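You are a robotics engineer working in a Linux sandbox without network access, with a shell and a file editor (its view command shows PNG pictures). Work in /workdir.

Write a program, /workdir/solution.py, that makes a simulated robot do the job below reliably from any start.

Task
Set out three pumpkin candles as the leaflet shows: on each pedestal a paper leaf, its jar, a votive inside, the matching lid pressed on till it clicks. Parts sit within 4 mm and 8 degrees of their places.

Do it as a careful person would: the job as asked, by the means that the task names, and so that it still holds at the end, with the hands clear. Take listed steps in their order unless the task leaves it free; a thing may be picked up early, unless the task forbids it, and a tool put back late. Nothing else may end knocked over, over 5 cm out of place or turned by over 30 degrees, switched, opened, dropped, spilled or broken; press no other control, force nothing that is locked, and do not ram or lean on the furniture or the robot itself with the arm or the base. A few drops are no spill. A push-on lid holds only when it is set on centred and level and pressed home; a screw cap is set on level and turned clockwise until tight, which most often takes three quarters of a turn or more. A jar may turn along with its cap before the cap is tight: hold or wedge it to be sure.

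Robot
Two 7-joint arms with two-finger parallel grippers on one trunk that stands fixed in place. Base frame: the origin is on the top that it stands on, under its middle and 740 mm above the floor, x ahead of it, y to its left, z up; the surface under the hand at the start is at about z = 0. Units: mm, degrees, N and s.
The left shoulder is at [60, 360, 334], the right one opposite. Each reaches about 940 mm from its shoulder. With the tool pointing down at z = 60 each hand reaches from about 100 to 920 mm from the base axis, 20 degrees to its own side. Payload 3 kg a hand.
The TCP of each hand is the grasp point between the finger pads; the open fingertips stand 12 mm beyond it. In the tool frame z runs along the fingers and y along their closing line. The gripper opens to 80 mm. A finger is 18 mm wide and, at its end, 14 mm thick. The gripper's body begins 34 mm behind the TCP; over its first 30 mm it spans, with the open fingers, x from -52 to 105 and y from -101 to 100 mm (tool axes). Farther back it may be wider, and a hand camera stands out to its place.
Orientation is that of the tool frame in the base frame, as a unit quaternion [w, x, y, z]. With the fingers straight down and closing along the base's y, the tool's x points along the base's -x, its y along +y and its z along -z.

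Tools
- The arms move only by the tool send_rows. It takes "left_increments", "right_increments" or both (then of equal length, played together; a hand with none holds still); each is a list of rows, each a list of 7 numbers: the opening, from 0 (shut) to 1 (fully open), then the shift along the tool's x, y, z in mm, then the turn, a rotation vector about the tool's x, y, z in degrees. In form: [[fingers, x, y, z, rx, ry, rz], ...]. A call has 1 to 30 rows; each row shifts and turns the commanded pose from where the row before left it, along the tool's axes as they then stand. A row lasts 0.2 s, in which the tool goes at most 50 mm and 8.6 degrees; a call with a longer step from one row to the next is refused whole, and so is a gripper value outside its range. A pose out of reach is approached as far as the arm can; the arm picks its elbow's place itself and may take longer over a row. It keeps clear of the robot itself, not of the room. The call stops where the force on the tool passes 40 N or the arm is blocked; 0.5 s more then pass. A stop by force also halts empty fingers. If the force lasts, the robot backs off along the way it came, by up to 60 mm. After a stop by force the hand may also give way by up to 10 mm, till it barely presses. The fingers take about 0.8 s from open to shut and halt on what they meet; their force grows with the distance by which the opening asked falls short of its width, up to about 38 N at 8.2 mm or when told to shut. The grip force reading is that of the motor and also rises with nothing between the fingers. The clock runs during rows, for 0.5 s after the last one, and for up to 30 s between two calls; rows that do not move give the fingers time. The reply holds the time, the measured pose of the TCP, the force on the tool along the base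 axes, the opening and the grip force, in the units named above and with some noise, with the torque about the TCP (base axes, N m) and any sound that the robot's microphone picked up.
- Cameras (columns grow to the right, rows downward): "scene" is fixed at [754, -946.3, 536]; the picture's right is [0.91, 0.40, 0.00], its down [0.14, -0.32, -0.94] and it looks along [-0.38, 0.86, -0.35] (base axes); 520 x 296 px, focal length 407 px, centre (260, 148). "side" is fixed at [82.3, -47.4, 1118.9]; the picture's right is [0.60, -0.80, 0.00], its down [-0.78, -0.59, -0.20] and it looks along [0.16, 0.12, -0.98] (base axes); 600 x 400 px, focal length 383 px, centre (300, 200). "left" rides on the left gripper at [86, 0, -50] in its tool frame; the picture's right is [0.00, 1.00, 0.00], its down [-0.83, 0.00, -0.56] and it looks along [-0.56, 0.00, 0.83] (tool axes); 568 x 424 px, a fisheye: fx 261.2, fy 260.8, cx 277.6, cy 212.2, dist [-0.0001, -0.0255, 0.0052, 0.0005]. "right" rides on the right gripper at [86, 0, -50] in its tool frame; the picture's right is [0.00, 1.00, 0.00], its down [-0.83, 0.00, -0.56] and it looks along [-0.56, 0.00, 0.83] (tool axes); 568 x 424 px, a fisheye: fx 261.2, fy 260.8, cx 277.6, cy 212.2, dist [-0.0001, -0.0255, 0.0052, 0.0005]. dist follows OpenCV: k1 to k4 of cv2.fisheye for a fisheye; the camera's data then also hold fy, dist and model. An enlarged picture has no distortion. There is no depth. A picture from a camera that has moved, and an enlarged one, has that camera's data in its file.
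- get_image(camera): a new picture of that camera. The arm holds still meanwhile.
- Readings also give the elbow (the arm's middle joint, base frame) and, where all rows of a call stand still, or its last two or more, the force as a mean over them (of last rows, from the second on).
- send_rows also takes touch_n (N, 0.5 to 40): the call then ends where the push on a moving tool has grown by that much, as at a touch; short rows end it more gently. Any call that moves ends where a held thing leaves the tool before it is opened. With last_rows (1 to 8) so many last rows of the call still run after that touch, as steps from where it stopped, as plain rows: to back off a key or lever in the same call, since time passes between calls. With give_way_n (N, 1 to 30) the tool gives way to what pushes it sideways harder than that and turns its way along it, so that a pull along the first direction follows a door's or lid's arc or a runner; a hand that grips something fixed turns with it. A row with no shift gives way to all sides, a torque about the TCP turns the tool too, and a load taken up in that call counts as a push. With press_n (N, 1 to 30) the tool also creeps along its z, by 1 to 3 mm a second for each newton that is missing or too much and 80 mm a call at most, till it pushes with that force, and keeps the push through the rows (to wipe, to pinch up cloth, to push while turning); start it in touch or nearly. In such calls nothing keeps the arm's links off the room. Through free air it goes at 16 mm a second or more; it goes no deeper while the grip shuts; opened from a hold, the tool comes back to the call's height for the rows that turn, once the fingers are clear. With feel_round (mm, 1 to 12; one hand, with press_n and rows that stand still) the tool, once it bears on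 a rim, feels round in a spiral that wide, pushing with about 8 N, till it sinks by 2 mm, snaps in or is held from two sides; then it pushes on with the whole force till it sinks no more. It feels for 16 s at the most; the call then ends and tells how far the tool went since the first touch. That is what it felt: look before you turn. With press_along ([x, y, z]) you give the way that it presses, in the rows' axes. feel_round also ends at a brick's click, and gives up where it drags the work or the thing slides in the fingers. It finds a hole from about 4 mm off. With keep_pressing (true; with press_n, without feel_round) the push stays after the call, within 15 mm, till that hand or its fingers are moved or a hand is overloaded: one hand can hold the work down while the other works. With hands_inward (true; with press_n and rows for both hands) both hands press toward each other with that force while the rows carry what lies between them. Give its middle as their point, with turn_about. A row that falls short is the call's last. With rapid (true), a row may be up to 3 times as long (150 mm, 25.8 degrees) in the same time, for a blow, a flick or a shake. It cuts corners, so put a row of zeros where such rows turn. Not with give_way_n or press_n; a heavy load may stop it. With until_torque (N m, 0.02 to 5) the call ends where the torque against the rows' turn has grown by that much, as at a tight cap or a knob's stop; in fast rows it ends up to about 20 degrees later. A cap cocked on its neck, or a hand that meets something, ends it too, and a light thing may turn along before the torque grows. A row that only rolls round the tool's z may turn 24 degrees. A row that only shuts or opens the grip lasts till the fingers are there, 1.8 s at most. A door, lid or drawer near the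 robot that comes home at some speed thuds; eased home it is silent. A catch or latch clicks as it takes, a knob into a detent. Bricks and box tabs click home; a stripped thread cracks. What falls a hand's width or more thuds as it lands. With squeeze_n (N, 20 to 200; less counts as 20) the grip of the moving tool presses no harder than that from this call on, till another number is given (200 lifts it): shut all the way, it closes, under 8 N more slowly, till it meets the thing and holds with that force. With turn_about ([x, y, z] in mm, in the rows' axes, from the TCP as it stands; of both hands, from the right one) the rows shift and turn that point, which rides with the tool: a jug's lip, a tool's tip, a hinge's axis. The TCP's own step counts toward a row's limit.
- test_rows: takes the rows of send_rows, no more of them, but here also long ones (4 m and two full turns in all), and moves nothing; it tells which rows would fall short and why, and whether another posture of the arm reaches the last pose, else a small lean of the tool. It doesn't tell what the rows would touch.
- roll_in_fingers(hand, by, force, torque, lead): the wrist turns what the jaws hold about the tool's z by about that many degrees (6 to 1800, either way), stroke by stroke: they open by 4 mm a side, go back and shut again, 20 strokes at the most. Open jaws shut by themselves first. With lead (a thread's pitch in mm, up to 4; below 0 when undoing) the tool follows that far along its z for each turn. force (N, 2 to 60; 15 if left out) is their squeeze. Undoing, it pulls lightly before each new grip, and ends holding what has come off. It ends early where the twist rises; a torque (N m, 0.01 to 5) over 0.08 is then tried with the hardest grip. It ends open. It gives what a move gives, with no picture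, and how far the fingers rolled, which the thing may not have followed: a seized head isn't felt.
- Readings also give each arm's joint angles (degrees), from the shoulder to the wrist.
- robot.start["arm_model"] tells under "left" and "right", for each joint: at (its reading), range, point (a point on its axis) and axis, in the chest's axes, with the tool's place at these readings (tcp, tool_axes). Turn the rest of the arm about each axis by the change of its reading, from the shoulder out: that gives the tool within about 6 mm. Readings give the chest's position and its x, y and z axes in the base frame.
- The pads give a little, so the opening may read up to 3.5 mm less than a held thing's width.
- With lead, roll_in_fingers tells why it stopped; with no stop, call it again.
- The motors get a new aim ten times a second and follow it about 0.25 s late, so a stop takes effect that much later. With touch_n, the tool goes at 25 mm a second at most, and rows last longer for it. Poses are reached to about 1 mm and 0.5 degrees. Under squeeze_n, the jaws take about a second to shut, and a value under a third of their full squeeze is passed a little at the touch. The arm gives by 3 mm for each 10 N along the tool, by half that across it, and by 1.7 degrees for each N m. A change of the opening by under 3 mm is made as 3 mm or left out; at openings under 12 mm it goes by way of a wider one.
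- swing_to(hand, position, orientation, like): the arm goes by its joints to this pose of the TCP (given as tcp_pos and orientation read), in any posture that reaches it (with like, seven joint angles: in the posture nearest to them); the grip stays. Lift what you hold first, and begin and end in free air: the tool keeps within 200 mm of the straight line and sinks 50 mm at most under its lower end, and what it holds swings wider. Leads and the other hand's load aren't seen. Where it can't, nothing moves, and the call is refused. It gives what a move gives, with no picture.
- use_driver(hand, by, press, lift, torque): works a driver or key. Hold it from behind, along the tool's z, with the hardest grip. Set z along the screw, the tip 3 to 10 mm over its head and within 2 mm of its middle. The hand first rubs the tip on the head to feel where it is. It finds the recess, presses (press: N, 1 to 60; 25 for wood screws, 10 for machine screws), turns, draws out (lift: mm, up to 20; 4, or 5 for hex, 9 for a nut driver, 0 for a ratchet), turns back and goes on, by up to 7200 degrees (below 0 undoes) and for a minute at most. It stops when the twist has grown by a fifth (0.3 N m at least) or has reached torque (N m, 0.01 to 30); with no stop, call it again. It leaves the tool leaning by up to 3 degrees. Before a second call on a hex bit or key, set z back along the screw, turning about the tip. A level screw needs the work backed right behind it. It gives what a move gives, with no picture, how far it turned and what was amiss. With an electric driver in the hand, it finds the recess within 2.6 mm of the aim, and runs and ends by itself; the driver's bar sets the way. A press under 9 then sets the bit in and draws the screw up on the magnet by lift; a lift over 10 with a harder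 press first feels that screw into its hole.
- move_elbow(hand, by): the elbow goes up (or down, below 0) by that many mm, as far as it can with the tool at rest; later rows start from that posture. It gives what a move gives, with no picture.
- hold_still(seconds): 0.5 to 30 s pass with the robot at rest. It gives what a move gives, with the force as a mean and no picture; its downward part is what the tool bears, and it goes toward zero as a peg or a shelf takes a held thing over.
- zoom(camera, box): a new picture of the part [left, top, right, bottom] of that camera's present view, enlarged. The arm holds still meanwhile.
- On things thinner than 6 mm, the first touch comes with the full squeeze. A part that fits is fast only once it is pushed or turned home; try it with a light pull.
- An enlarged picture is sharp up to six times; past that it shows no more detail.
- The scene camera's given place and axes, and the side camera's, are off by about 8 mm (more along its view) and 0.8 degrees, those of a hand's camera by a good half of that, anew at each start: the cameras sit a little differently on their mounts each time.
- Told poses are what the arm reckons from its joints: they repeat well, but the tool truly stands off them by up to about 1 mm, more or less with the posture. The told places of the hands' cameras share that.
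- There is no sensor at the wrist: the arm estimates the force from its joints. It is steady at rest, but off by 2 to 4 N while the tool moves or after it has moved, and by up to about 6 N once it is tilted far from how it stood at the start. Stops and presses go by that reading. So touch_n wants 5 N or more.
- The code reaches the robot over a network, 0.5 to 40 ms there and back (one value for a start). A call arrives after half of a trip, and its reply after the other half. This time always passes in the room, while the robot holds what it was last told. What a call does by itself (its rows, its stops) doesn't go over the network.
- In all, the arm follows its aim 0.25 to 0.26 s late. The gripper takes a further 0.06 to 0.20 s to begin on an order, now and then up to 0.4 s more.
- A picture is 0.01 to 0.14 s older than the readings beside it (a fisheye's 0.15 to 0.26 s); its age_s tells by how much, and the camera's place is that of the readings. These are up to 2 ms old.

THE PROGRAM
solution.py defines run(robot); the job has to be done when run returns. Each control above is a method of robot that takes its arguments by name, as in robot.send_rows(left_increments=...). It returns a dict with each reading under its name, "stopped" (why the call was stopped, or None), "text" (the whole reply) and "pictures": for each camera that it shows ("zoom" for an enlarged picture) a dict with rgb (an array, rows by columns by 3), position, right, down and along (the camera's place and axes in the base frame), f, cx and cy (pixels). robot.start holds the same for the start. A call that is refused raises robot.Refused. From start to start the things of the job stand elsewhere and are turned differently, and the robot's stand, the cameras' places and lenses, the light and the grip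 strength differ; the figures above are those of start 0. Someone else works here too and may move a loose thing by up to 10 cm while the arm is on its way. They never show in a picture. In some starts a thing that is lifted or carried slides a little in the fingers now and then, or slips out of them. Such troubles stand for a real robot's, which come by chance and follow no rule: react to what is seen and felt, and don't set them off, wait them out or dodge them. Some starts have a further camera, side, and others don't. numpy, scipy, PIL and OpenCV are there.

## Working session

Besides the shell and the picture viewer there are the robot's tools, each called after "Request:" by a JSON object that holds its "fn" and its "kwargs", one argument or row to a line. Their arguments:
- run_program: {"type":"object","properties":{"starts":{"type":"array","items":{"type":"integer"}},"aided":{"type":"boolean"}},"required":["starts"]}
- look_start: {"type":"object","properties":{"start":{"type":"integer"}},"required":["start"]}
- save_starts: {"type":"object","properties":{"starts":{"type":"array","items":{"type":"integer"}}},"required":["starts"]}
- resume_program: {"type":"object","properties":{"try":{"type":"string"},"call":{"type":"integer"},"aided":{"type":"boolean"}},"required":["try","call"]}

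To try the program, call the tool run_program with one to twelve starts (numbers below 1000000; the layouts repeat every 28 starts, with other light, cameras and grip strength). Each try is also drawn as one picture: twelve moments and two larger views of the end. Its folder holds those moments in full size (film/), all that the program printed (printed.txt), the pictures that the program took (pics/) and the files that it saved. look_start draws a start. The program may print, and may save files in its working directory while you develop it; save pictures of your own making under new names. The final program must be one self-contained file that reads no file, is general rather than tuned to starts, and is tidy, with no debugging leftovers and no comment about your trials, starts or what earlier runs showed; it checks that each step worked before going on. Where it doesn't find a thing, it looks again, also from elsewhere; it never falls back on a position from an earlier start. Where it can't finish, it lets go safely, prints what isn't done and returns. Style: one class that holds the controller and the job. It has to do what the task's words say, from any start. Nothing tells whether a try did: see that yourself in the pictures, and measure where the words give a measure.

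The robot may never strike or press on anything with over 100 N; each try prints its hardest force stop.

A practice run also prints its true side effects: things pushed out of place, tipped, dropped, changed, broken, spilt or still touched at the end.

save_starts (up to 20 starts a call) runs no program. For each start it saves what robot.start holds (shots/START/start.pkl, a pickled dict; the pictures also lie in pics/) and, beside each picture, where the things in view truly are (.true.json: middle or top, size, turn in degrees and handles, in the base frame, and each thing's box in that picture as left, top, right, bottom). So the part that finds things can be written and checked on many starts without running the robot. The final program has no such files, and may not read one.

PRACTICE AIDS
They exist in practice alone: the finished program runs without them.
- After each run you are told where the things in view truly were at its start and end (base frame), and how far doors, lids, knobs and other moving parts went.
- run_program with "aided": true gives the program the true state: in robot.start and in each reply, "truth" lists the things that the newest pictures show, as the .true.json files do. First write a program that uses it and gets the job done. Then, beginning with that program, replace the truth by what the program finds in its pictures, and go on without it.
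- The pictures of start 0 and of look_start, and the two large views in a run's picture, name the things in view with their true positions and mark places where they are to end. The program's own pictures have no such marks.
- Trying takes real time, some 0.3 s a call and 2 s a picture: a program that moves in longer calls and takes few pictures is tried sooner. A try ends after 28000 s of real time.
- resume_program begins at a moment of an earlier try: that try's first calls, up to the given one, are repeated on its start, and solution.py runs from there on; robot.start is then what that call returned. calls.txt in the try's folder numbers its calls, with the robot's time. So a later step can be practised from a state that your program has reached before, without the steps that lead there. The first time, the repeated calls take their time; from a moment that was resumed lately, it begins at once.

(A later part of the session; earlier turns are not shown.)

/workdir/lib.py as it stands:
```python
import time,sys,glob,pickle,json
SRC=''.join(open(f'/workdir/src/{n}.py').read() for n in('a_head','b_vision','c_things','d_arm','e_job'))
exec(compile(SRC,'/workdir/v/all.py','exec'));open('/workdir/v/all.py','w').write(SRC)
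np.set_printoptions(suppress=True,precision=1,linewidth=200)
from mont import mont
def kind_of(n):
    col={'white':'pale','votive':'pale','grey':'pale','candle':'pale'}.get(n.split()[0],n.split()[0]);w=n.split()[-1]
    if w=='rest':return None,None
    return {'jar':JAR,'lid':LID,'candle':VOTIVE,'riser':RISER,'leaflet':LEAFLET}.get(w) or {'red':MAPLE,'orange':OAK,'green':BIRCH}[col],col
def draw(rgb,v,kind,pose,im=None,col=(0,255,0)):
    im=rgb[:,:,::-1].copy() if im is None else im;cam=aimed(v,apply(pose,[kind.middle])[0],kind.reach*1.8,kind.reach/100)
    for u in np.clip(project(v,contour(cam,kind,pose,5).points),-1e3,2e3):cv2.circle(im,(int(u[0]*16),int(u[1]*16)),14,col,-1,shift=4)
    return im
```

Request:
{"fn": "run_program", "kwargs": {
  "starts": [2032,2033,2034,2035,2036,2037,2038,2039,2040,2041,2042,2043]
}}

```text
start 2032: the program ran to its end; ended at 520 s after 412 calls; force stops 0; side effects: none; picture: runs/049_start2032/film.png
truly, at the start (base frame, mm): grey candle riser middle [344.0, 60.0, 38.0], turned -90.0 degrees; red maple paper leaf middle [577.0, 459.0, 24.0], turned -86.0 degrees; white pumpkin jar middle [209.0, 133.0, 24.0], turned 77.0 degrees; votive candle middle [382.0, -379.0, 19.0], turned 108.0 degrees; orange oak paper leaf middle [196.0, 275.0, 14.0], turned -105.0 degrees; blue pumpkin jar middle [172.0, -147.0, 24.0], turned 155.0 degrees; votive candle middle [233.0, 28.0, 19.0], turned 129.0 degrees; green birch paper leaf middle [405.0, 401.0, 30.0], turned -91.0 degrees; orange pumpkin jar middle [129.0, 16.0, 24.0], turned -67.0 degrees; votive candle middle [467.0, 151.0, 19.0], turned -107.0 degrees; white jar lid middle [444.0, -151.0, 25.0], turned -90.0 degrees; blue jar lid middle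 [541.0, -339.0, 25.0], turned -13.0 degrees; orange jar lid middle [562.0, -257.0, 25.0], turned 18.0 degrees; candle leaflet middle [649.0, 118.0, 133.0], turned -98.0 degrees; leaf rest middle [409.0, 406.0, 8.0], turned -93.0 degrees
truly, at the end (base frame, mm): grey candle riser middle [344.0, 60.0, 38.0], turned -90.0 degrees; red maple paper leaf middle [339.0, 196.0, 54.0], turned 165.0 degrees; white pumpkin jar middle [342.0, 194.0, 65.0], turned 19.0 degrees; votive candle middle [342.0, 193.0, 66.0], turned -137.0 degrees; orange oak paper leaf middle [343.0, 61.0, 89.0], turned -170.0 degrees; blue pumpkin jar middle [343.0, 61.0, 100.0], turned 167.0 degrees; votive candle middle [344.0, 60.0, 101.0], turned 89.0 degrees; green birch paper leaf middle [340.0, -77.0, 70.0], turned -160.0 degrees; orange pumpkin jar middle [345.0, -76.0, 81.0], turned -122.0 degrees; votive candle middle [343.0, -76.0, 82.0], turned 176.0 degrees; white jar lid middle [342.0, 194.0, 107.0], turned -90.0 degrees; blue jar lid middle [343.0, 61.0, 142.0], turned -89.0 degrees; orange jar lid middle [345.0, -76.0, 123.0], turned -90.0 degrees
white jar: it sits 2.8 mm and 1 degrees off
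All three candles are set out.

start 2033: the program ran to its end; ended at 644 s after 482 calls; force stops 0; side effects: none; picture: runs/049_start2033/film.png
truly, at the start (base frame, mm): grey candle riser middle [351.0, 273.0, 38.0], turned -90.0 degrees; red maple paper leaf middle [559.0, 636.0, 21.0], turned 13.0 degrees; white pumpkin jar middle [495.0, 217.0, 24.0], turned -126.0 degrees; votive candle middle [396.0, -195.0, 19.0], turned -147.0 degrees; orange oak paper leaf middle [235.0, 698.0, 22.0], turned 94.0 degrees; blue pumpkin jar middle [96.0, 197.0, 24.0], turned -157.0 degrees; votive candle middle [473.0, 105.0, 19.0], turned 122.0 degrees; green birch paper leaf middle [349.0, 592.0, 30.0], turned -96.0 degrees; orange pumpkin jar middle [202.0, 276.0, 24.0], turned 73.0 degrees; votive candle middle [502.0, -38.0, 19.0], turned 169.0 degrees; white jar lid middle [192.0, 25.0, 25.0], turned 6.0 degrees; blue jar lid middle [395.0, -105.0, 25.0], turned 12.0 degrees; orange jar lid middle [210.0, -130.0, 25.0], turned -103.0 degrees; candle leaflet middle [666.0, 220.0, 133.0], turned -88.0 degrees; leaf rest middle [353.0, 596.0, 8.0], turned -98.0 degrees
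truly, at the end (base frame, mm): grey candle riser middle [351.0, 273.0, 38.0], turned -90.0 degrees; red maple paper leaf middle [348.0, 410.0, 54.0], turned 164.0 degrees; white pumpkin jar middle [352.0, 408.0, 65.0], turned -90.0 degrees; votive candle middle [351.0, 408.0, 66.0], turned -17.0 degrees; orange oak paper leaf middle [351.0, 274.0, 89.0], turned -170.0 degrees; blue pumpkin jar middle [352.0, 274.0, 100.0], turned -162.0 degrees; votive candle middle [351.0, 275.0, 101.0], turned 154.0 degrees; green birch paper leaf middle [345.0, 137.0, 70.0], turned -160.0 degrees; orange pumpkin jar middle [349.0, 139.0, 81.0], turned 55.0 degrees; votive candle middle [349.0, 140.0, 82.0], turned -171.0 degrees; white jar lid middle [352.0, 408.0, 107.0], turned -96.0 degrees; blue jar lid middle [352.0, 274.0, 142.0], turned -89.0 degrees; orange jar lid middle [349.0, 139.0, 123.0], turned -90.0 degrees
white lid: it slipped out of the fingers
white lid: it lies otherwise than it seemed
orange jar: it sits 2.8 mm and 0 degrees off
All three candles are set out.

start 2034: the program ran to its end; ended at 534 s after 423 calls; force stops 0; side effects: none; picture: runs/049_start2034/film.png
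truly, at the start (base frame, mm): grey candle riser middle [319.0, 168.0, 38.0], turned -87.0 degrees; red maple paper leaf middle [487.0, 577.0, 26.0], turned 162.0 degrees; white pumpkin jar middle [149.0, -17.0, 24.0], turned -5.0 degrees; votive candle middle [423.0, -126.0, 19.0], turned 163.0 degrees; orange oak paper leaf middle [123.0, 575.0, 29.0], turned 96.0 degrees; blue pumpkin jar middle [189.0, 210.0, 24.0], turned 71.0 degrees; votive candle middle [195.0, 78.0, 19.0], turned -78.0 degrees; green birch paper leaf middle [326.0, 511.0, 30.0], turned -103.0 degrees; orange pumpkin jar middle [461.0, 285.0, 24.0], turned 7.0 degrees; votive candle middle [267.0, -116.0, 19.0], turned 67.0 degrees; white jar lid middle [183.0, -143.0, 25.0], turned -177.0 degrees; blue jar lid middle [447.0, 48.0, 25.0], turned 139.0 degrees; orange jar lid middle [403.0, -245.0, 25.0], turned 120.0 degrees; candle leaflet middle [678.0, 215.0, 133.0], turned -89.0 degrees
truly, at the end (base frame, mm): grey candle riser middle [319.0, 168.0, 38.0], turned -87.0 degrees; red maple paper leaf middle [310.0, 303.0, 54.0], turned 168.0 degrees; white pumpkin jar middle [312.0, 303.0, 65.0], turned -14.0 degrees; votive candle middle [313.0, 301.0, 66.0], turned -135.0 degrees; orange oak paper leaf middle [319.0, 167.0, 89.0], turned -167.0 degrees; blue pumpkin jar middle [319.0, 167.0, 100.0], turned 130.0 degrees; votive candle middle [325.0, 31.0, 82.0], turned -153.0 degrees; green birch paper leaf middle [321.0, 30.0, 70.0], turned -157.0 degrees; orange pumpkin jar middle [326.0, 32.0, 81.0], turned -50.0 degrees; votive candle middle [319.0, 167.0, 101.0], turned 137.0 degrees; white jar lid middle [312.0, 303.0, 107.0], turned -89.0 degrees; blue jar lid middle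 [319.0, 167.0, 142.0], turned -87.0 degrees; orange jar lid middle [326.0, 32.0, 123.0], turned -87.0 degrees
All three candles are set out.

start 2035: the program ran to its end; ended at 834 s after 615 calls; force stops 0; side effects: none; picture: runs/049_start2035/film.png
truly, at the start (base frame, mm): grey candle riser middle [217.0, 241.0, 38.0], turned -87.0 degrees; red maple paper leaf middle [517.0, 612.0, 24.0], turned 145.0 degrees; white pumpkin jar middle [132.0, -129.0, 24.0], turned 64.0 degrees; votive candle middle [416.0, -189.0, 19.0], turned -120.0 degrees; orange oak paper leaf middle [106.0, 518.0, 22.0], turned -9.0 degrees; blue pumpkin jar middle [364.0, 301.0, 24.0], turned 113.0 degrees; votive candle middle [415.0, -53.0, 19.0], turned 84.0 degrees; green birch paper leaf middle [319.0, 585.0, 26.0], turned 96.0 degrees; orange pumpkin jar middle [62.0, 208.0, 24.0], turned 177.0 degrees; votive candle middle [79.0, 50.0, 19.0], turned -99.0 degrees; white jar lid middle [333.0, -86.0, 25.0], turned 55.0 degrees; blue jar lid middle [180.0, -234.0, 25.0], turned 137.0 degrees; orange jar lid middle [360.0, 77.0, 25.0], turned 40.0 degrees; candle leaflet middle [556.0, 217.0, 133.0], turned -89.0 degrees; leaf rest middle [329.0, 539.0, 8.0], turned -80.0 degrees
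truly, at the end (base frame, mm): grey candle riser middle [217.0, 241.0, 38.0], turned -87.0 degrees; red maple paper leaf middle [208.0, 377.0, 54.0], turned 164.0 degrees; white pumpkin jar middle [211.0, 376.0, 65.0], turned -50.0 degrees; votive candle middle [226.0, 106.0, 82.0], turned -58.0 degrees; orange oak paper leaf middle [218.0, 241.0, 89.0], turned -167.0 degrees; blue pumpkin jar middle [218.0, 241.0, 100.0], turned 94.0 degrees; votive candle middle [218.0, 240.0, 101.0], turned 136.0 degrees; green birch paper leaf middle [220.0, 105.0, 70.0], turned -157.0 degrees; orange pumpkin jar middle [225.0, 107.0, 81.0], turned -85.0 degrees; votive candle middle [211.0, 377.0, 66.0], turned -159.0 degrees; white jar lid middle [211.0, 376.0, 107.0], turned -86.0 degrees; blue jar lid middle [218.0, 241.0, 142.0], turned -85.0 degrees; orange jar lid middle [225.0, 107.0, 123.0], turned -87.0 degrees
red leaf: it sits 3.4 mm and 4 degrees off
red leaf: it sits 2.4 mm and 4 degrees off
orange leaf: the way down is not clear
orange jar: the way down is not clear
All three candles are set out.

start 2036: the program ran to its end; ended at 558 s after 437 calls; force stops 0; side effects: none; picture: runs/049_start2036/film.png
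truly, at the start (base frame, mm): grey candle riser middle [341.0, 187.0, 38.0], turned -90.0 degrees; red maple paper leaf middle [543.0, 497.0, 30.0], turned 10.0 degrees; white pumpkin jar middle [140.0, 179.0, 24.0], turned 21.0 degrees; votive candle middle [184.0, 54.0, 19.0], turned -81.0 degrees; orange oak paper leaf middle [311.0, 596.0, 14.0], turned -180.0 degrees; blue pumpkin jar middle [462.0, 9.0, 24.0], turned 76.0 degrees; votive candle middle [489.0, 184.0, 19.0], turned 41.0 degrees; green birch paper leaf middle [476.0, 342.0, 14.0], turned -81.0 degrees; orange pumpkin jar middle [190.0, 324.0, 24.0], turned -87.0 degrees; votive candle middle [474.0, -127.0, 19.0], turned -124.0 degrees; white jar lid middle [415.0, -208.0, 25.0], turned -33.0 degrees; blue jar lid middle [381.0, -87.0, 25.0], turned -174.0 degrees; orange jar lid middle [146.0, -118.0, 25.0], turned 30.0 degrees; leaf rest middle [427.0, 478.0, 8.0], turned -92.0 degrees; candle leaflet middle [664.0, 92.0, 133.0], turned -88.0 degrees
truly, at the end (base frame, mm): grey candle riser middle [341.0, 187.0, 38.0], turned -90.0 degrees; red maple paper leaf middle [336.0, 323.0, 54.0], turned 165.0 degrees; white pumpkin jar middle [340.0, 321.0, 65.0], turned 19.0 degrees; votive candle middle [340.0, 50.0, 82.0], turned -103.0 degrees; orange oak paper leaf middle [341.0, 188.0, 89.0], turned -170.0 degrees; blue pumpkin jar middle [341.0, 187.0, 100.0], turned 92.0 degrees; votive candle middle [340.0, 321.0, 66.0], turned 81.0 degrees; green birch paper leaf middle [337.0, 51.0, 70.0], turned -160.0 degrees; orange pumpkin jar middle [341.0, 51.0, 81.0], turned -125.0 degrees; votive candle middle [341.0, 186.0, 101.0], turned -97.0 degrees; white jar lid middle [340.0,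 321.0, 107.0], turned -89.0 degrees; blue jar lid middle [341.0, 187.0, 142.0], turned -90.0 degrees; orange jar lid middle [341.0, 51.0, 123.0], turned -89.0 degrees
white jar: it sits 2.9 mm and 1 degrees off
All three candles are set out.

start 2037: the program ran to its end; ended at 526 s after 407 calls; force stops 0; side effects: none; picture: runs/049_start2037/film.png
truly, at the start (base frame, mm): grey candle riser middle [353.0, 177.0, 38.0], turned -86.0 degrees; red maple paper leaf middle [587.0, 498.0, 27.0], turned -166.0 degrees; white pumpkin jar middle [183.0, 256.0, 24.0], turned -107.0 degrees; votive candle middle [286.0, -212.0, 19.0], turned -12.0 degrees; orange oak paper leaf middle [253.0, 494.0, 23.0], turned -80.0 degrees; blue pumpkin jar middle [501.0, 96.0, 24.0], turned -152.0 degrees; votive candle middle [240.0, -145.0, 19.0], turned 34.0 degrees; green birch paper leaf middle [368.0, 557.0, 14.0], turned 110.0 degrees; orange pumpkin jar middle [492.0, 272.0, 24.0], turned 155.0 degrees; votive candle middle [402.0, -151.0, 19.0], turned 171.0 degrees; white jar lid middle [538.0, -245.0, 25.0], turned -153.0 degrees; blue jar lid middle [496.0, -79.0, 25.0], turned -160.0 degrees; orange jar lid middle [408.0, -276.0, 25.0], turned -98.0 degrees; candle leaflet middle [682.0, 84.0, 133.0], turned -89.0 degrees
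truly, at the end (base frame, mm): grey candle riser middle [353.0, 177.0, 38.0], turned -86.0 degrees; red maple paper leaf middle [339.0, 313.0, 54.0], turned 169.0 degrees; white pumpkin jar middle [342.0, 313.0, 65.0], turned -84.0 degrees; votive candle middle [365.0, 44.0, 82.0], turned 6.0 degrees; orange oak paper leaf middle [353.0, 178.0, 89.0], turned -166.0 degrees; blue pumpkin jar middle [353.0, 179.0, 100.0], turned -156.0 degrees; votive candle middle [353.0, 179.0, 101.0], turned 98.0 degrees; green birch paper leaf middle [359.0, 41.0, 70.0], turned -156.0 degrees; orange pumpkin jar middle [365.0, 42.0, 81.0], turned 23.0 degrees; votive candle middle [342.0, 312.0, 66.0], turned -152.0 degrees; white jar lid middle [342.0, 313.0, 107.0], turned -85.0 degrees; blue jar lid middle [353.0, 179.0, 142.0], turned -85.0 degrees; orange jar lid middle [365.0, 42.0, 123.0], turned -85.0 degrees
votive for the blue jar: the fingers did not close on it
votive for the blue jar: the votive for the blue jar is not where it was
All three candles are set out.

start 2038: the program ran to its end; ended at 602 s after 467 calls; force stops 0; side effects: none; picture: runs/049_start2038/film.png
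truly, at the start (base frame, mm): grey candle riser middle [347.0, 56.0, 38.0], turned -89.0 degrees; red maple paper leaf middle [548.0, 463.0, 23.0], turned -176.0 degrees; white pumpkin jar middle [211.0, 14.0, 24.0], turned -26.0 degrees; votive candle middle [471.0, 62.0, 19.0], turned 88.0 degrees; orange oak paper leaf middle [183.0, 479.0, 25.0], turned 65.0 degrees; blue pumpkin jar middle [110.0, 94.0, 24.0], turned 72.0 degrees; votive candle middle [366.0, -377.0, 19.0], turned 144.0 degrees; green birch paper leaf middle [362.0, 418.0, 30.0], turned -95.0 degrees; orange pumpkin jar middle [109.0, 221.0, 24.0], turned -130.0 degrees; votive candle middle [196.0, -146.0, 19.0], turned 9.0 degrees; white jar lid middle [461.0, -185.0, 25.0], turned 108.0 degrees; blue jar lid middle [429.0, -286.0, 25.0], turned -142.0 degrees; orange jar lid middle [509.0, -53.0, 25.0], turned -5.0 degrees; candle leaflet middle [664.0, 107.0, 133.0], turned -86.0 degrees; leaf rest middle [366.0, 422.0, 8.0], turned -97.0 degrees
truly, at the end (base frame, mm): grey candle riser middle [347.0, 56.0, 38.0], turned -89.0 degrees; red maple paper leaf middle [341.0, 192.0, 54.0], turned 166.0 degrees; white pumpkin jar middle [344.0, 192.0, 65.0], turned 56.0 degrees; votive candle middle [350.0, -81.0, 82.0], turned 117.0 degrees; orange oak paper leaf middle [347.0, 56.0, 89.0], turned -169.0 degrees; blue pumpkin jar middle [347.0, 56.0, 100.0], turned 23.0 degrees; green birch paper leaf middle [345.0, -81.0, 70.0], turned -159.0 degrees; orange pumpkin jar middle [349.0, -79.0, 81.0], turned -88.0 degrees; votive candle middle [346.0, 56.0, 101.0], turned 40.0 degrees; white jar lid middle [344.0, 192.0, 107.0], turned -89.0 degrees; blue jar lid middle [346.0, 56.0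, 142.0], turned -89.0 degrees; orange jar lid middle [349.0, -79.0, 123.0], turned -90.0 degrees
blue jar: the fingers did not close on it
blue jar: the blue jar is not where it was
All three candles are set out.

start 2039: the program ran to its end; ended at 587 s after 437 calls; force stops 0; side effects: none; picture: runs/049_start2039/film.png
truly, at the start (base frame, mm): grey candle riser middle [295.0, -217.0, 38.0], turned 95.0 degrees; red maple paper leaf middle [488.0, 239.0, 28.0], turned -102.0 degrees; white pumpkin jar middle [462.0, -33.0, 24.0], turned -98.0 degrees; votive candle middle [503.0, -386.0, 19.0], turned 60.0 degrees; orange oak paper leaf middle [80.0, 192.0, 14.0], turned -77.0 degrees; blue pumpkin jar middle [149.0, -152.0, 24.0], turned 43.0 degrees; votive candle middle [434.0, -114.0, 19.0], turned -27.0 degrees; green birch paper leaf middle [247.0, 306.0, 24.0], turned 79.0 degrees; orange pumpkin jar middle [124.0, 13.0, 24.0], turned 154.0 degrees; votive candle middle [474.0, -186.0, 19.0], turned 136.0 degrees; white jar lid middle [378.0, -578.0, 25.0], turned 88.0 degrees; blue jar lid middle [622.0, -475.0, 25.0], turned -2.0 degrees; orange jar lid middle [401.0, -494.0, 25.0], turned -176.0 degrees; candle leaflet middle [656.0, -113.0, 133.0], turned -94.0 degrees; leaf rest middle [309.0, 239.0, 8.0], turned -93.0 degrees
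truly, at the end (base frame, mm): grey candle riser middle [295.0, -217.0, 38.0], turned 95.0 degrees; red maple paper leaf middle [311.0, -353.0, 54.0], turned -10.0 degrees; white pumpkin jar middle [307.0, -353.0, 65.0], turned -155.0 degrees; votive candle middle [307.0, -353.0, 66.0], turned 131.0 degrees; orange oak paper leaf middle [295.0, -217.0, 89.0], turned 15.0 degrees; blue pumpkin jar middle [295.0, -216.0, 100.0], turned -84.0 degrees; votive candle middle [296.0, -216.0, 101.0], turned -23.0 degrees; green birch paper leaf middle [285.0, -81.0, 70.0], turned 26.0 degrees; orange pumpkin jar middle [282.0, -82.0, 81.0], turned 130.0 degrees; votive candle middle [282.0, -83.0, 82.0], turned -169.0 degrees; white jar lid middle [307.0, -353.0, 107.0], turned 99.0 degrees; blue jar lid middle [295.0, -216.0, 142.0], turned 96.0 degrees; orange jar lid middle [282.0, -82.0, 123.0], turned 96.0 degrees
All three candles are set out.

start 2040: the program ran to its end; ended at 554 s after 436 calls; force stops 0; side effects: none; picture: runs/049_start2040/film.png
truly, at the start (base frame, mm): grey candle riser middle [321.0, 168.0, 38.0], turned -92.0 degrees; red maple paper leaf middle [518.0, 559.0, 20.0], turned 91.0 degrees; white pumpkin jar middle [173.0, 258.0, 24.0], turned -65.0 degrees; votive candle middle [141.0, -62.0, 19.0], turned 157.0 degrees; orange oak paper leaf middle [157.0, 621.0, 23.0], turned 40.0 degrees; blue pumpkin jar middle [438.0, 180.0, 24.0], turned 126.0 degrees; votive candle middle [446.0, -195.0, 19.0], turned -5.0 degrees; green birch paper leaf middle [310.0, 510.0, 30.0], turned -102.0 degrees; orange pumpkin jar middle [484.0, 371.0, 24.0], turned -157.0 degrees; votive candle middle [133.0, 28.0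, 19.0], turned -66.0 degrees; white jar lid middle [672.0, -109.0, 25.0], turned 167.0 degrees; blue jar lid middle [445.0, 61.0, 25.0], turned 83.0 degrees; orange jar lid middle [458.0, -47.0, 25.0], turned -116.0 degrees; candle leaflet middle [651.0, 162.0, 133.0], turned -95.0 degrees; leaf rest middle [315.0, 514.0, 8.0], turned -104.0 degrees
truly, at the end (base frame, mm): grey candle riser middle [321.0, 168.0, 38.0], turned -92.0 degrees; red maple paper leaf middle [321.0, 304.0, 54.0], turned 164.0 degrees; white pumpkin jar middle [325.0, 302.0, 65.0], turned -19.0 degrees; votive candle middle [321.0, 168.0, 101.0], turned -172.0 degrees; orange oak paper leaf middle [321.0, 168.0, 89.0], turned -172.0 degrees; blue pumpkin jar middle [321.0, 168.0, 100.0], turned 125.0 degrees; votive candle middle [325.0, 301.0, 66.0], turned 60.0 degrees; green birch paper leaf middle [312.0, 32.0, 70.0], turned -162.0 degrees; orange pumpkin jar middle [317.0, 33.0, 81.0], turned 128.0 degrees; votive candle middle [318.0, 33.0, 82.0], turned -135.0 degrees; white jar lid middle [325.0, 302.0, 107.0], turned -94.0 degrees; blue jar lid middle [321.0, 168.0, 142.0], turned -91.0 degrees; orange jar lid middle [317.0, 33.0, 123.0], turned -91.0 degrees
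red leaf: it has slid in the fingers
votive for the white jar: the fingers did not close on it
votive for the white jar: the votive for the white jar is not where it was
white jar: it sits 3.0 mm and 5 degrees off
All three candles are set out.

start 2041: the program ran to its end; ended at 835 s after 641 calls; force stops 0; side effects: none; picture: runs/049_start2041/film.png
truly, at the start (base frame, mm): grey candle riser middle [353.0, 203.0, 38.0], turned -87.0 degrees; red maple paper leaf middle [563.0, 531.0, 30.0], turned -174.0 degrees; white pumpkin jar middle [187.0, 308.0, 24.0], turned -128.0 degrees; votive candle middle [538.0, -96.0, 19.0], turned 90.0 degrees; orange oak paper leaf middle [213.0, 459.0, 14.0], turned -81.0 degrees; blue pumpkin jar middle [484.0, 211.0, 24.0], turned 45.0 degrees; votive candle middle [479.0, 9.0, 19.0], turned -129.0 degrees; green birch paper leaf middle [410.0, 527.0, 30.0], turned -90.0 degrees; orange pumpkin jar middle [501.0, 338.0, 24.0], turned -86.0 degrees; votive candle middle [367.0, -326.0, 19.0], turned 86.0 degrees; white jar lid middle [210.0, 203.0, 25.0], turned -179.0 degrees; blue jar lid middle [324.0, -59.0, 25.0], turned 14.0 degrees; orange jar lid middle [231.0, -94.0, 25.0], turned -170.0 degrees; candle leaflet middle [665.0, 167.0, 133.0], turned -87.0 degrees
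truly, at the end (base frame, mm): grey candle riser middle [353.0, 203.0, 38.0], turned -87.0 degrees; red maple paper leaf middle [342.0, 338.0, 54.0], turned 168.0 degrees; white pumpkin jar middle [345.0, 338.0, 65.0], turned -84.0 degrees; votive candle middle [345.0, 338.0, 66.0], turned 139.0 degrees; orange oak paper leaf middle [352.0, 203.0, 89.0], turned -167.0 degrees; blue pumpkin jar middle [353.0, 204.0, 100.0], turned 58.0 degrees; votive candle middle [360.0, 69.0, 82.0], turned 81.0 degrees; green birch paper leaf middle [356.0, 66.0, 70.0], turned -157.0 degrees; orange pumpkin jar middle [360.0, 67.0, 81.0], turned 54.0 degrees; votive candle middle [353.0, 204.0, 101.0], turned -149.0 degrees; white jar lid middle [345.0, 338.0, 107.0], turned -86.0 degrees; blue jar lid middle [353.0, 204.0, 142.0], turned -85.0 degrees; orange jar lid middle [360.0, 67.0, 123.0], turned -35.0 degrees
orange jar: it sits 1.8 mm and 8 degrees off
orange lid: it slipped out of the fingers
orange lid: it lies otherwise than it seemed
orange lid: it did not click
orange lid: it did not click
orange lid: it slipped out of the fingers
orange lid: it did not click
orange lid: it lies otherwise than it seemed
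orange jar: it sits 16.0 mm and 179 degrees off
orange jar: it sits 0.5 mm and 139 degrees off
orange jar: it sits 0.6 mm and 99 degrees off
orange jar: it sits 1.0 mm and 59 degrees off
orange jar: it sits 0.6 mm and 19 degrees off
All three candles are set out.

start 2042: the program ran to its end; ended at 556 s after 426 calls; force stops 0; side effects: none; picture: runs/049_start2042/film.png
truly, at the start (base frame, mm): grey candle riser middle [313.0, 177.0, 38.0], turned -93.0 degrees; red maple paper leaf middle [656.0, 508.0, 25.0], turned 72.0 degrees; white pumpkin jar middle [145.0, -134.0, 24.0], turned 98.0 degrees; votive candle middle [182.0, 7.0, 19.0], turned 157.0 degrees; orange oak paper leaf middle [300.0, 538.0, 30.0], turned 0.0 degrees; blue pumpkin jar middle [455.0, 279.0, 24.0], turned 4.0 degrees; votive candle middle [443.0, 117.0, 19.0], turned -1.0 degrees; green birch paper leaf middle [495.0, 604.0, 14.0], turned -40.0 degrees; orange pumpkin jar middle [88.0, 93.0, 24.0], turned 126.0 degrees; votive candle middle [459.0, 182.0, 19.0], turned -129.0 degrees; white jar lid middle [485.0, -226.0, 25.0], turned 3.0 degrees; blue jar lid middle [556.0, -120.0, 25.0], turned 80.0 degrees; orange jar lid middle [396.0, -113.0, 25.0], turned -174.0 degrees; candle leaflet middle [673.0, 152.0, 133.0], turned -93.0 degrees; leaf rest middle [461.0, 504.0, 8.0], turned -95.0 degrees
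truly, at the end (base frame, mm): grey candle riser middle [313.0, 177.0, 38.0], turned -93.0 degrees; red maple paper leaf middle [317.0, 313.0, 54.0], turned 162.0 degrees; white pumpkin jar middle [319.0, 313.0, 65.0], turned 123.0 degrees; votive candle middle [320.0, 313.0, 66.0], turned -151.0 degrees; orange oak paper leaf middle [313.0, 178.0, 89.0], turned -174.0 degrees; blue pumpkin jar middle [312.0, 178.0, 100.0], turned -20.0 degrees; votive candle middle [305.0, 42.0, 82.0], turned 60.0 degrees; green birch paper leaf middle [301.0, 42.0, 70.0], turned -164.0 degrees; orange pumpkin jar middle [305.0, 42.0, 81.0], turned 51.0 degrees; votive candle middle [313.0, 178.0, 101.0], turned -137.0 degrees; white jar lid middle [319.0, 313.0, 107.0], turned -92.0 degrees; blue jar lid middle [312.0, 178.0, 142.0], turned -93.0 degrees; orange jar lid middle [305.0, 42.0, 123.0], turned -92.0 degrees
All three candles are set out.

start 2043: the program ran to its end; ended at 579 s after 443 calls; force stops 0; side effects: none; picture: runs/049_start2043/film.png
truly, at the start (base frame, mm): grey candle riser middle [358.0, 218.0, 38.0], turned -86.0 degrees; red maple paper leaf middle [575.0, 508.0, 27.0], turned -168.0 degrees; white pumpkin jar middle [218.0, -183.0, 24.0], turned 154.0 degrees; votive candle middle [223.0, 51.0, 19.0], turned 10.0 degrees; orange oak paper leaf middle [169.0, 477.0, 14.0], turned 13.0 degrees; blue pumpkin jar middle [107.0, -69.0, 24.0], turned 48.0 degrees; votive candle middle [308.0, -232.0, 19.0], turned 34.0 degrees; green birch paper leaf middle [387.0, 526.0, 30.0], turned -90.0 degrees; orange pumpkin jar middle [161.0, 166.0, 24.0], turned 118.0 degrees; votive candle middle [452.0, -306.0, 19.0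], turned 8.0 degrees; white jar lid middle [605.0, -119.0, 25.0], turned -133.0 degrees; blue jar lid middle [337.0, -130.0, 25.0], turned -177.0 degrees; orange jar lid middle [392.0, -25.0, 25.0], turned -95.0 degrees; candle leaflet middle [612.0, 164.0, 133.0], turned -90.0 degrees; leaf rest middle [391.0, 531.0, 8.0], turned -92.0 degrees
truly, at the end (base frame, mm): grey candle riser middle [358.0, 218.0, 38.0], turned -86.0 degrees; red maple paper leaf middle [346.0, 354.0, 54.0], turned 169.0 degrees; white pumpkin jar middle [349.0, 355.0, 65.0], turned -157.0 degrees; votive candle middle [348.0, 355.0, 66.0], turned 117.0 degrees; orange oak paper leaf middle [358.0, 219.0, 89.0], turned -166.0 degrees; blue pumpkin jar middle [359.0, 220.0, 100.0], turned 60.0 degrees; votive candle middle [359.0, 220.0, 101.0], turned 148.0 degrees; green birch paper leaf middle [362.0, 82.0, 70.0], turned -156.0 degrees; orange pumpkin jar middle [368.0, 84.0, 81.0], turned 94.0 degrees; votive candle middle [368.0, 85.0, 82.0], turned 64.0 degrees; white jar lid middle [349.0, 355.0, 107.0], turned -84.0 degrees; blue jar lid middle [359.0, 220.0, 142.0], turned -84.0 degrees; orange jar lid middle [368.0, 84.0, 123.0], turned -85.0 degrees
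All three candles are set out.
```

```bash
cd /workdir && ls && wc -l src/*.py && cat rp.py
```

```text
__pycache__
base.py
cal0.npy
cal20.npy
conv.py
dev_tail.py
ed.py
kin.py
leaves.pkl
lib.py
lids.pkl
m_birch.py
m_col.py
m_col2.py
m_collect.py
m_env.py
m_eye.py
m_goal.py
m_goal2.py
m_jar.py
m_leaf.py
m_leaf2.py
m_pad.py
m_pad2.py
m_parts.py
m_ris.py
m_riser.py
m_shape.py
m_stalk.py
m_vot.py
mk.py
mkdev.py
mkreplay.py
mont.py
mounts.pkl
pc.py
pics
pk.py
route.pkl
routes.pkl
rp.py
runs
s_doubt.py
s_drop.py
s_over.py
s_peek.py
s_roll.py
s_sag.py
sc.py
self.pkl
shapes0.py
shots
sol_033.py
sol_045.py
solution.py
src
src_014
src_027
src_030
src_033
src_040
src_044
src_045
src_049
start0
sv.py
t_188.py
t_234.py
t_b.py
t_bias.py
t_c.py
t_cal.py
t_cls.py
t_dbg.py
t_de.py
t_down.py
t_drag.py
t_droop.py
t_edge.py
t_ev.py
t_fix.py
t_flip.py
t_flip2.py
t_fp.py
t_fs.py
t_ghost.py
t_grip.py
t_grip2.py
t_ik.py
t_judge.py
t_lab.py
t_leaflet.py
t_leaflet2.py
t_lf3.py
t_lf4.py
t_lferr.py
t_lid.py
t_lid2.py
t_lid3.py
t_lidgrip.py
t_lidyaw.py
t_lie.py
t_mg.py
t_mg2.py
t_mg3.py
t_mouth.py
t_moved.py
t_near.py
t_one.py
t_ov.py
t_ov2.py
t_ov3.py
t_pl.py
t_plan.py
t_post.py
t_pre.py
t_probe.py
t_q.py
t_rand.py
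t_rb.py
t_rec.py
t_ref.py
t_regr.py
t_rel.py
t_rel2.py
t_rest.py
t_route.py
t_route2.py
t_route3.py
t_route4.py
t_scan.py
t_self.py
t_self2.py
t_self3.py
t_self4.py
t_self5.py
t_shape.py
t_share.py
t_show.py
t_slip.py
t_slips.py
t_stat.py
t_stem.py
t_swing.py
t_swing2.py
t_swung.py
t_tight.py
t_top.py
t_trace.py
t_track.py
t_txt.py
t_vis.py
t_vot.py
t_wall.py
t_why.py
tp.sh
tr.py
v
views_jar.pkl
views_leaf.pkl
views_lid.pkl
views_votive.pkl
vis.py
vs.py
x_lid.py
  155 src/a_head.py
  341 src/b_vision.py
  160 src/c_things.py
  245 src/d_arm.py
  940 src/e_job.py
 1841 total
"""replay helpers"""
from lib import *
import os
class Run:
    def __init__(s,name):
        s.dir=name if os.path.isdir(str(name)) else glob.glob(f'runs/{name}*')[0]
        d=pickle.load(open(s.dir+'/log.pkl','rb'));s.log,s.events=d if isinstance(d,tuple) else (d,[])
        files=sorted((f for f in glob.glob(s.dir+'/pics/*.png') if not os.path.basename(f).startswith('000')),key=lambda f:int(os.path.basename(f).split('_')[0]))
        s.file=dict(zip([i for i,(n,k,r) in enumerate(s.log) if n in('zoom','get_image') and isinstance(r,dict)],files))
    def reply(s,i):
        n,k,r=s.log[i]
        if isinstance(r,str):return r
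        return {**r,'pictures':{c:{**p,'rgb':cv2.imread(s.file[i] if i else f'{s.dir}/pics/000_{c}.png')[:,:,::-1]} for c,p in r['pictures'].items()}}
    def truth(s,i,thing,near=None):
        """true record of a thing, from the newest picture up to call i"""
        for j in range(min(i,len(s.log))-1,-1,-1):
            r=s.log[j][2]
            if isinstance(r,dict) and r.get('pictures') and 'truth' in r:
                c=[t for t in r['truth'] if kind_of(t['name'])[0] is thing.kind and kind_of(t['name'])[1]==thing.colour]
                if c:return min(c,key=lambda t:0 if near is None else size(np.array(t['centre'])-near[:3,3]))
                if near is not None and thing.kind is not RISER:return None
    def setter(s,snap,cls=None):
        c=(cls or CandleSetter)(Player(s,snap['n']));T=[c.riser,c.leaflet]+c.parts;c.T=T
        for t,d in zip(T,snap['things']):vars(t).update(pickle.loads(pickle.dumps(d)))
        for a,d in zip(c.arms,snap['arms']):vars(a).update({**d,'load':None if d['load'] is None else T[d['load']]})
        c.wall=snap['wall'];c.active=c.arms[snap['active']=='right']
        for n,k,r in s.log[:snap['n']]:
            if n in('send_rows','swing_to','hold_still') and isinstance(r,dict):c.state,c.at_rest=r,n=='hold_still'
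        return c
    def args(s,c,e):return [(c.T if x[0]=='T' else c.arms)[x[1]] if isinstance(x,tuple) else x for x in e['args']]
class Refused(Exception):pass
class Player:
    Refused=Refused
    def __init__(s,run,n=1):s.run,s.n,s.start=run,n,run.reply(0)
    def __getattr__(s,name):
        def call(**k):
            ok=(name,) if name not in('zoom','get_image') else('zoom','get_image')
            while s.run.log[s.n][0] not in ok:s.n+=1
            r=s.run.reply(s.n);s.n+=1
            if isinstance(r,str):raise Refused(r)
            if len(ok)>1:s.last=p=next(iter(r['pictures'].values()));r['pictures']={c:p for c in('zoom','left','right')}
            return r
        return call
MID={'leaf':14,'jar':24,'votive':19,'lid':25,'riser':37.5,'leaflet':133}
def err(thing,pose,t):
    if pose is None:return 'None'
    if t is None:return 'no truth'
    k=thing.kind;x={id(MAPLE):.6,id(OAK):-.8,id(BIRCH):1}.get(id(k),0)
    d=apply(pose,[(x,0,MID[k.name])])[0]-t['centre'];per=360/len(getattr(k,'turns',[0]))
    y=0 if k is VOTIVE else (heading(pose)-t['yaw']+per/2)%per-per/2
    return f"{d[0]:5.1f}{d[1]:5.1f}{d[2]:5.1f} y{y:5.1f} t{tilt(pose):3.0f}/{t['tilt']:.0f}"
def nm(t):return t.colour[:3]+t.kind.name[:3]
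def report(R,only=None,lo=0,hi=9999):
    for e in sorted(R.events,key=lambda e:(e['after']['n'],-e['before']['n'])):
        n=e['name']
        if not lo<=e['after']['n']<=hi:continue
        if 'error' in e and n in('advance','place') and not(n=='advance' and any(o.get('error')==e['error'] and o['name']=='place' and o['after']['n']==e['after']['n'] for o in R.events)):print('     !!',e['error'][:60])
        if n=='plan' and 'error' not in e:print('--')
        if only and n not in only:continue
        if n in('advance','plan','pick','place','descend','seek','press','drag','judge','measure_support','inspect','nudge','check'):
            if 'error' in e and n=='advance':pass
            continue
        c=R.setter(e['after']);a=R.args(c,e);i=e['after']['n'];h=f"{i:4d} {n[:9]:9s} {a[0].name[0] if a and hasattr(a[0],'name') else ' '}"
        if n=='find_at':print(h,nm(a[1]),err(a[1],e.get('result'),R.truth(i,a[1],a[2])))
        elif n=='measure_grip':
            p=a[0].load;P=c.tool(a[0])@inv(a[0].grip);t=R.truth(i,p,P);g=e['before']['arms'][a[0].name=='right']['grip']
            print(h,nm(p),err(p,P,t),'| blind',err(p,c.tool(a[0])@inv(g),t),e.get('error',''))
        elif n in('calibrate','find_fixtures') or n=='measure_support' and a[1].level<2:
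            print(h,'riser ',err(c.riser,c.riser.pose,R.truth(i,c.riser)),step_between(np.eye(4),a[0].mount).round(2) if n=='calibrate' else '',e.get('error',''))
        elif n=='see_riser':print(h,'riser ',err(c.riser,e.get('result'),R.truth(i,c.riser)))
        elif n=='scan':
            for t,b in zip(c.T,e['before']['things']):
                if b['pose'] is None and t.pose is not None:print(h,nm(t),err(t,t.pose,R.truth(i,t)) if t.kind is not VOTIVE else t.pose[:3,3])
def moves(R,a,b):
    for i in range(a,b):
        n,k,r=R.log[i]
        if isinstance(r,str):print(i,n,'REFUSED',r);continue
        if n not in('send_rows','swing_to','test_rows'):continue
        if n=='test_rows':print(i,r['text'][:150]);continue
        h=k.get('hand') or ('left' if 'left_increments' in k else 'right')
        print(i,n[:5],h[0],len(k.get(h+'_increments',[])),{a:b for a,b in k.items() if a in('touch_n','press_n','feel_round','squeeze_n')},np.array(r[h+'_tcp_pos']),'F',np.array(r[h+'_contact_force']),'w',r[h+'_gripper_width'],r['stopped'] or '',r.get('heard') or '')
if __name__=='__main__':report(Run(sys.argv[1]),sys.argv[4:],*map(int,sys.argv[2:4]))
```

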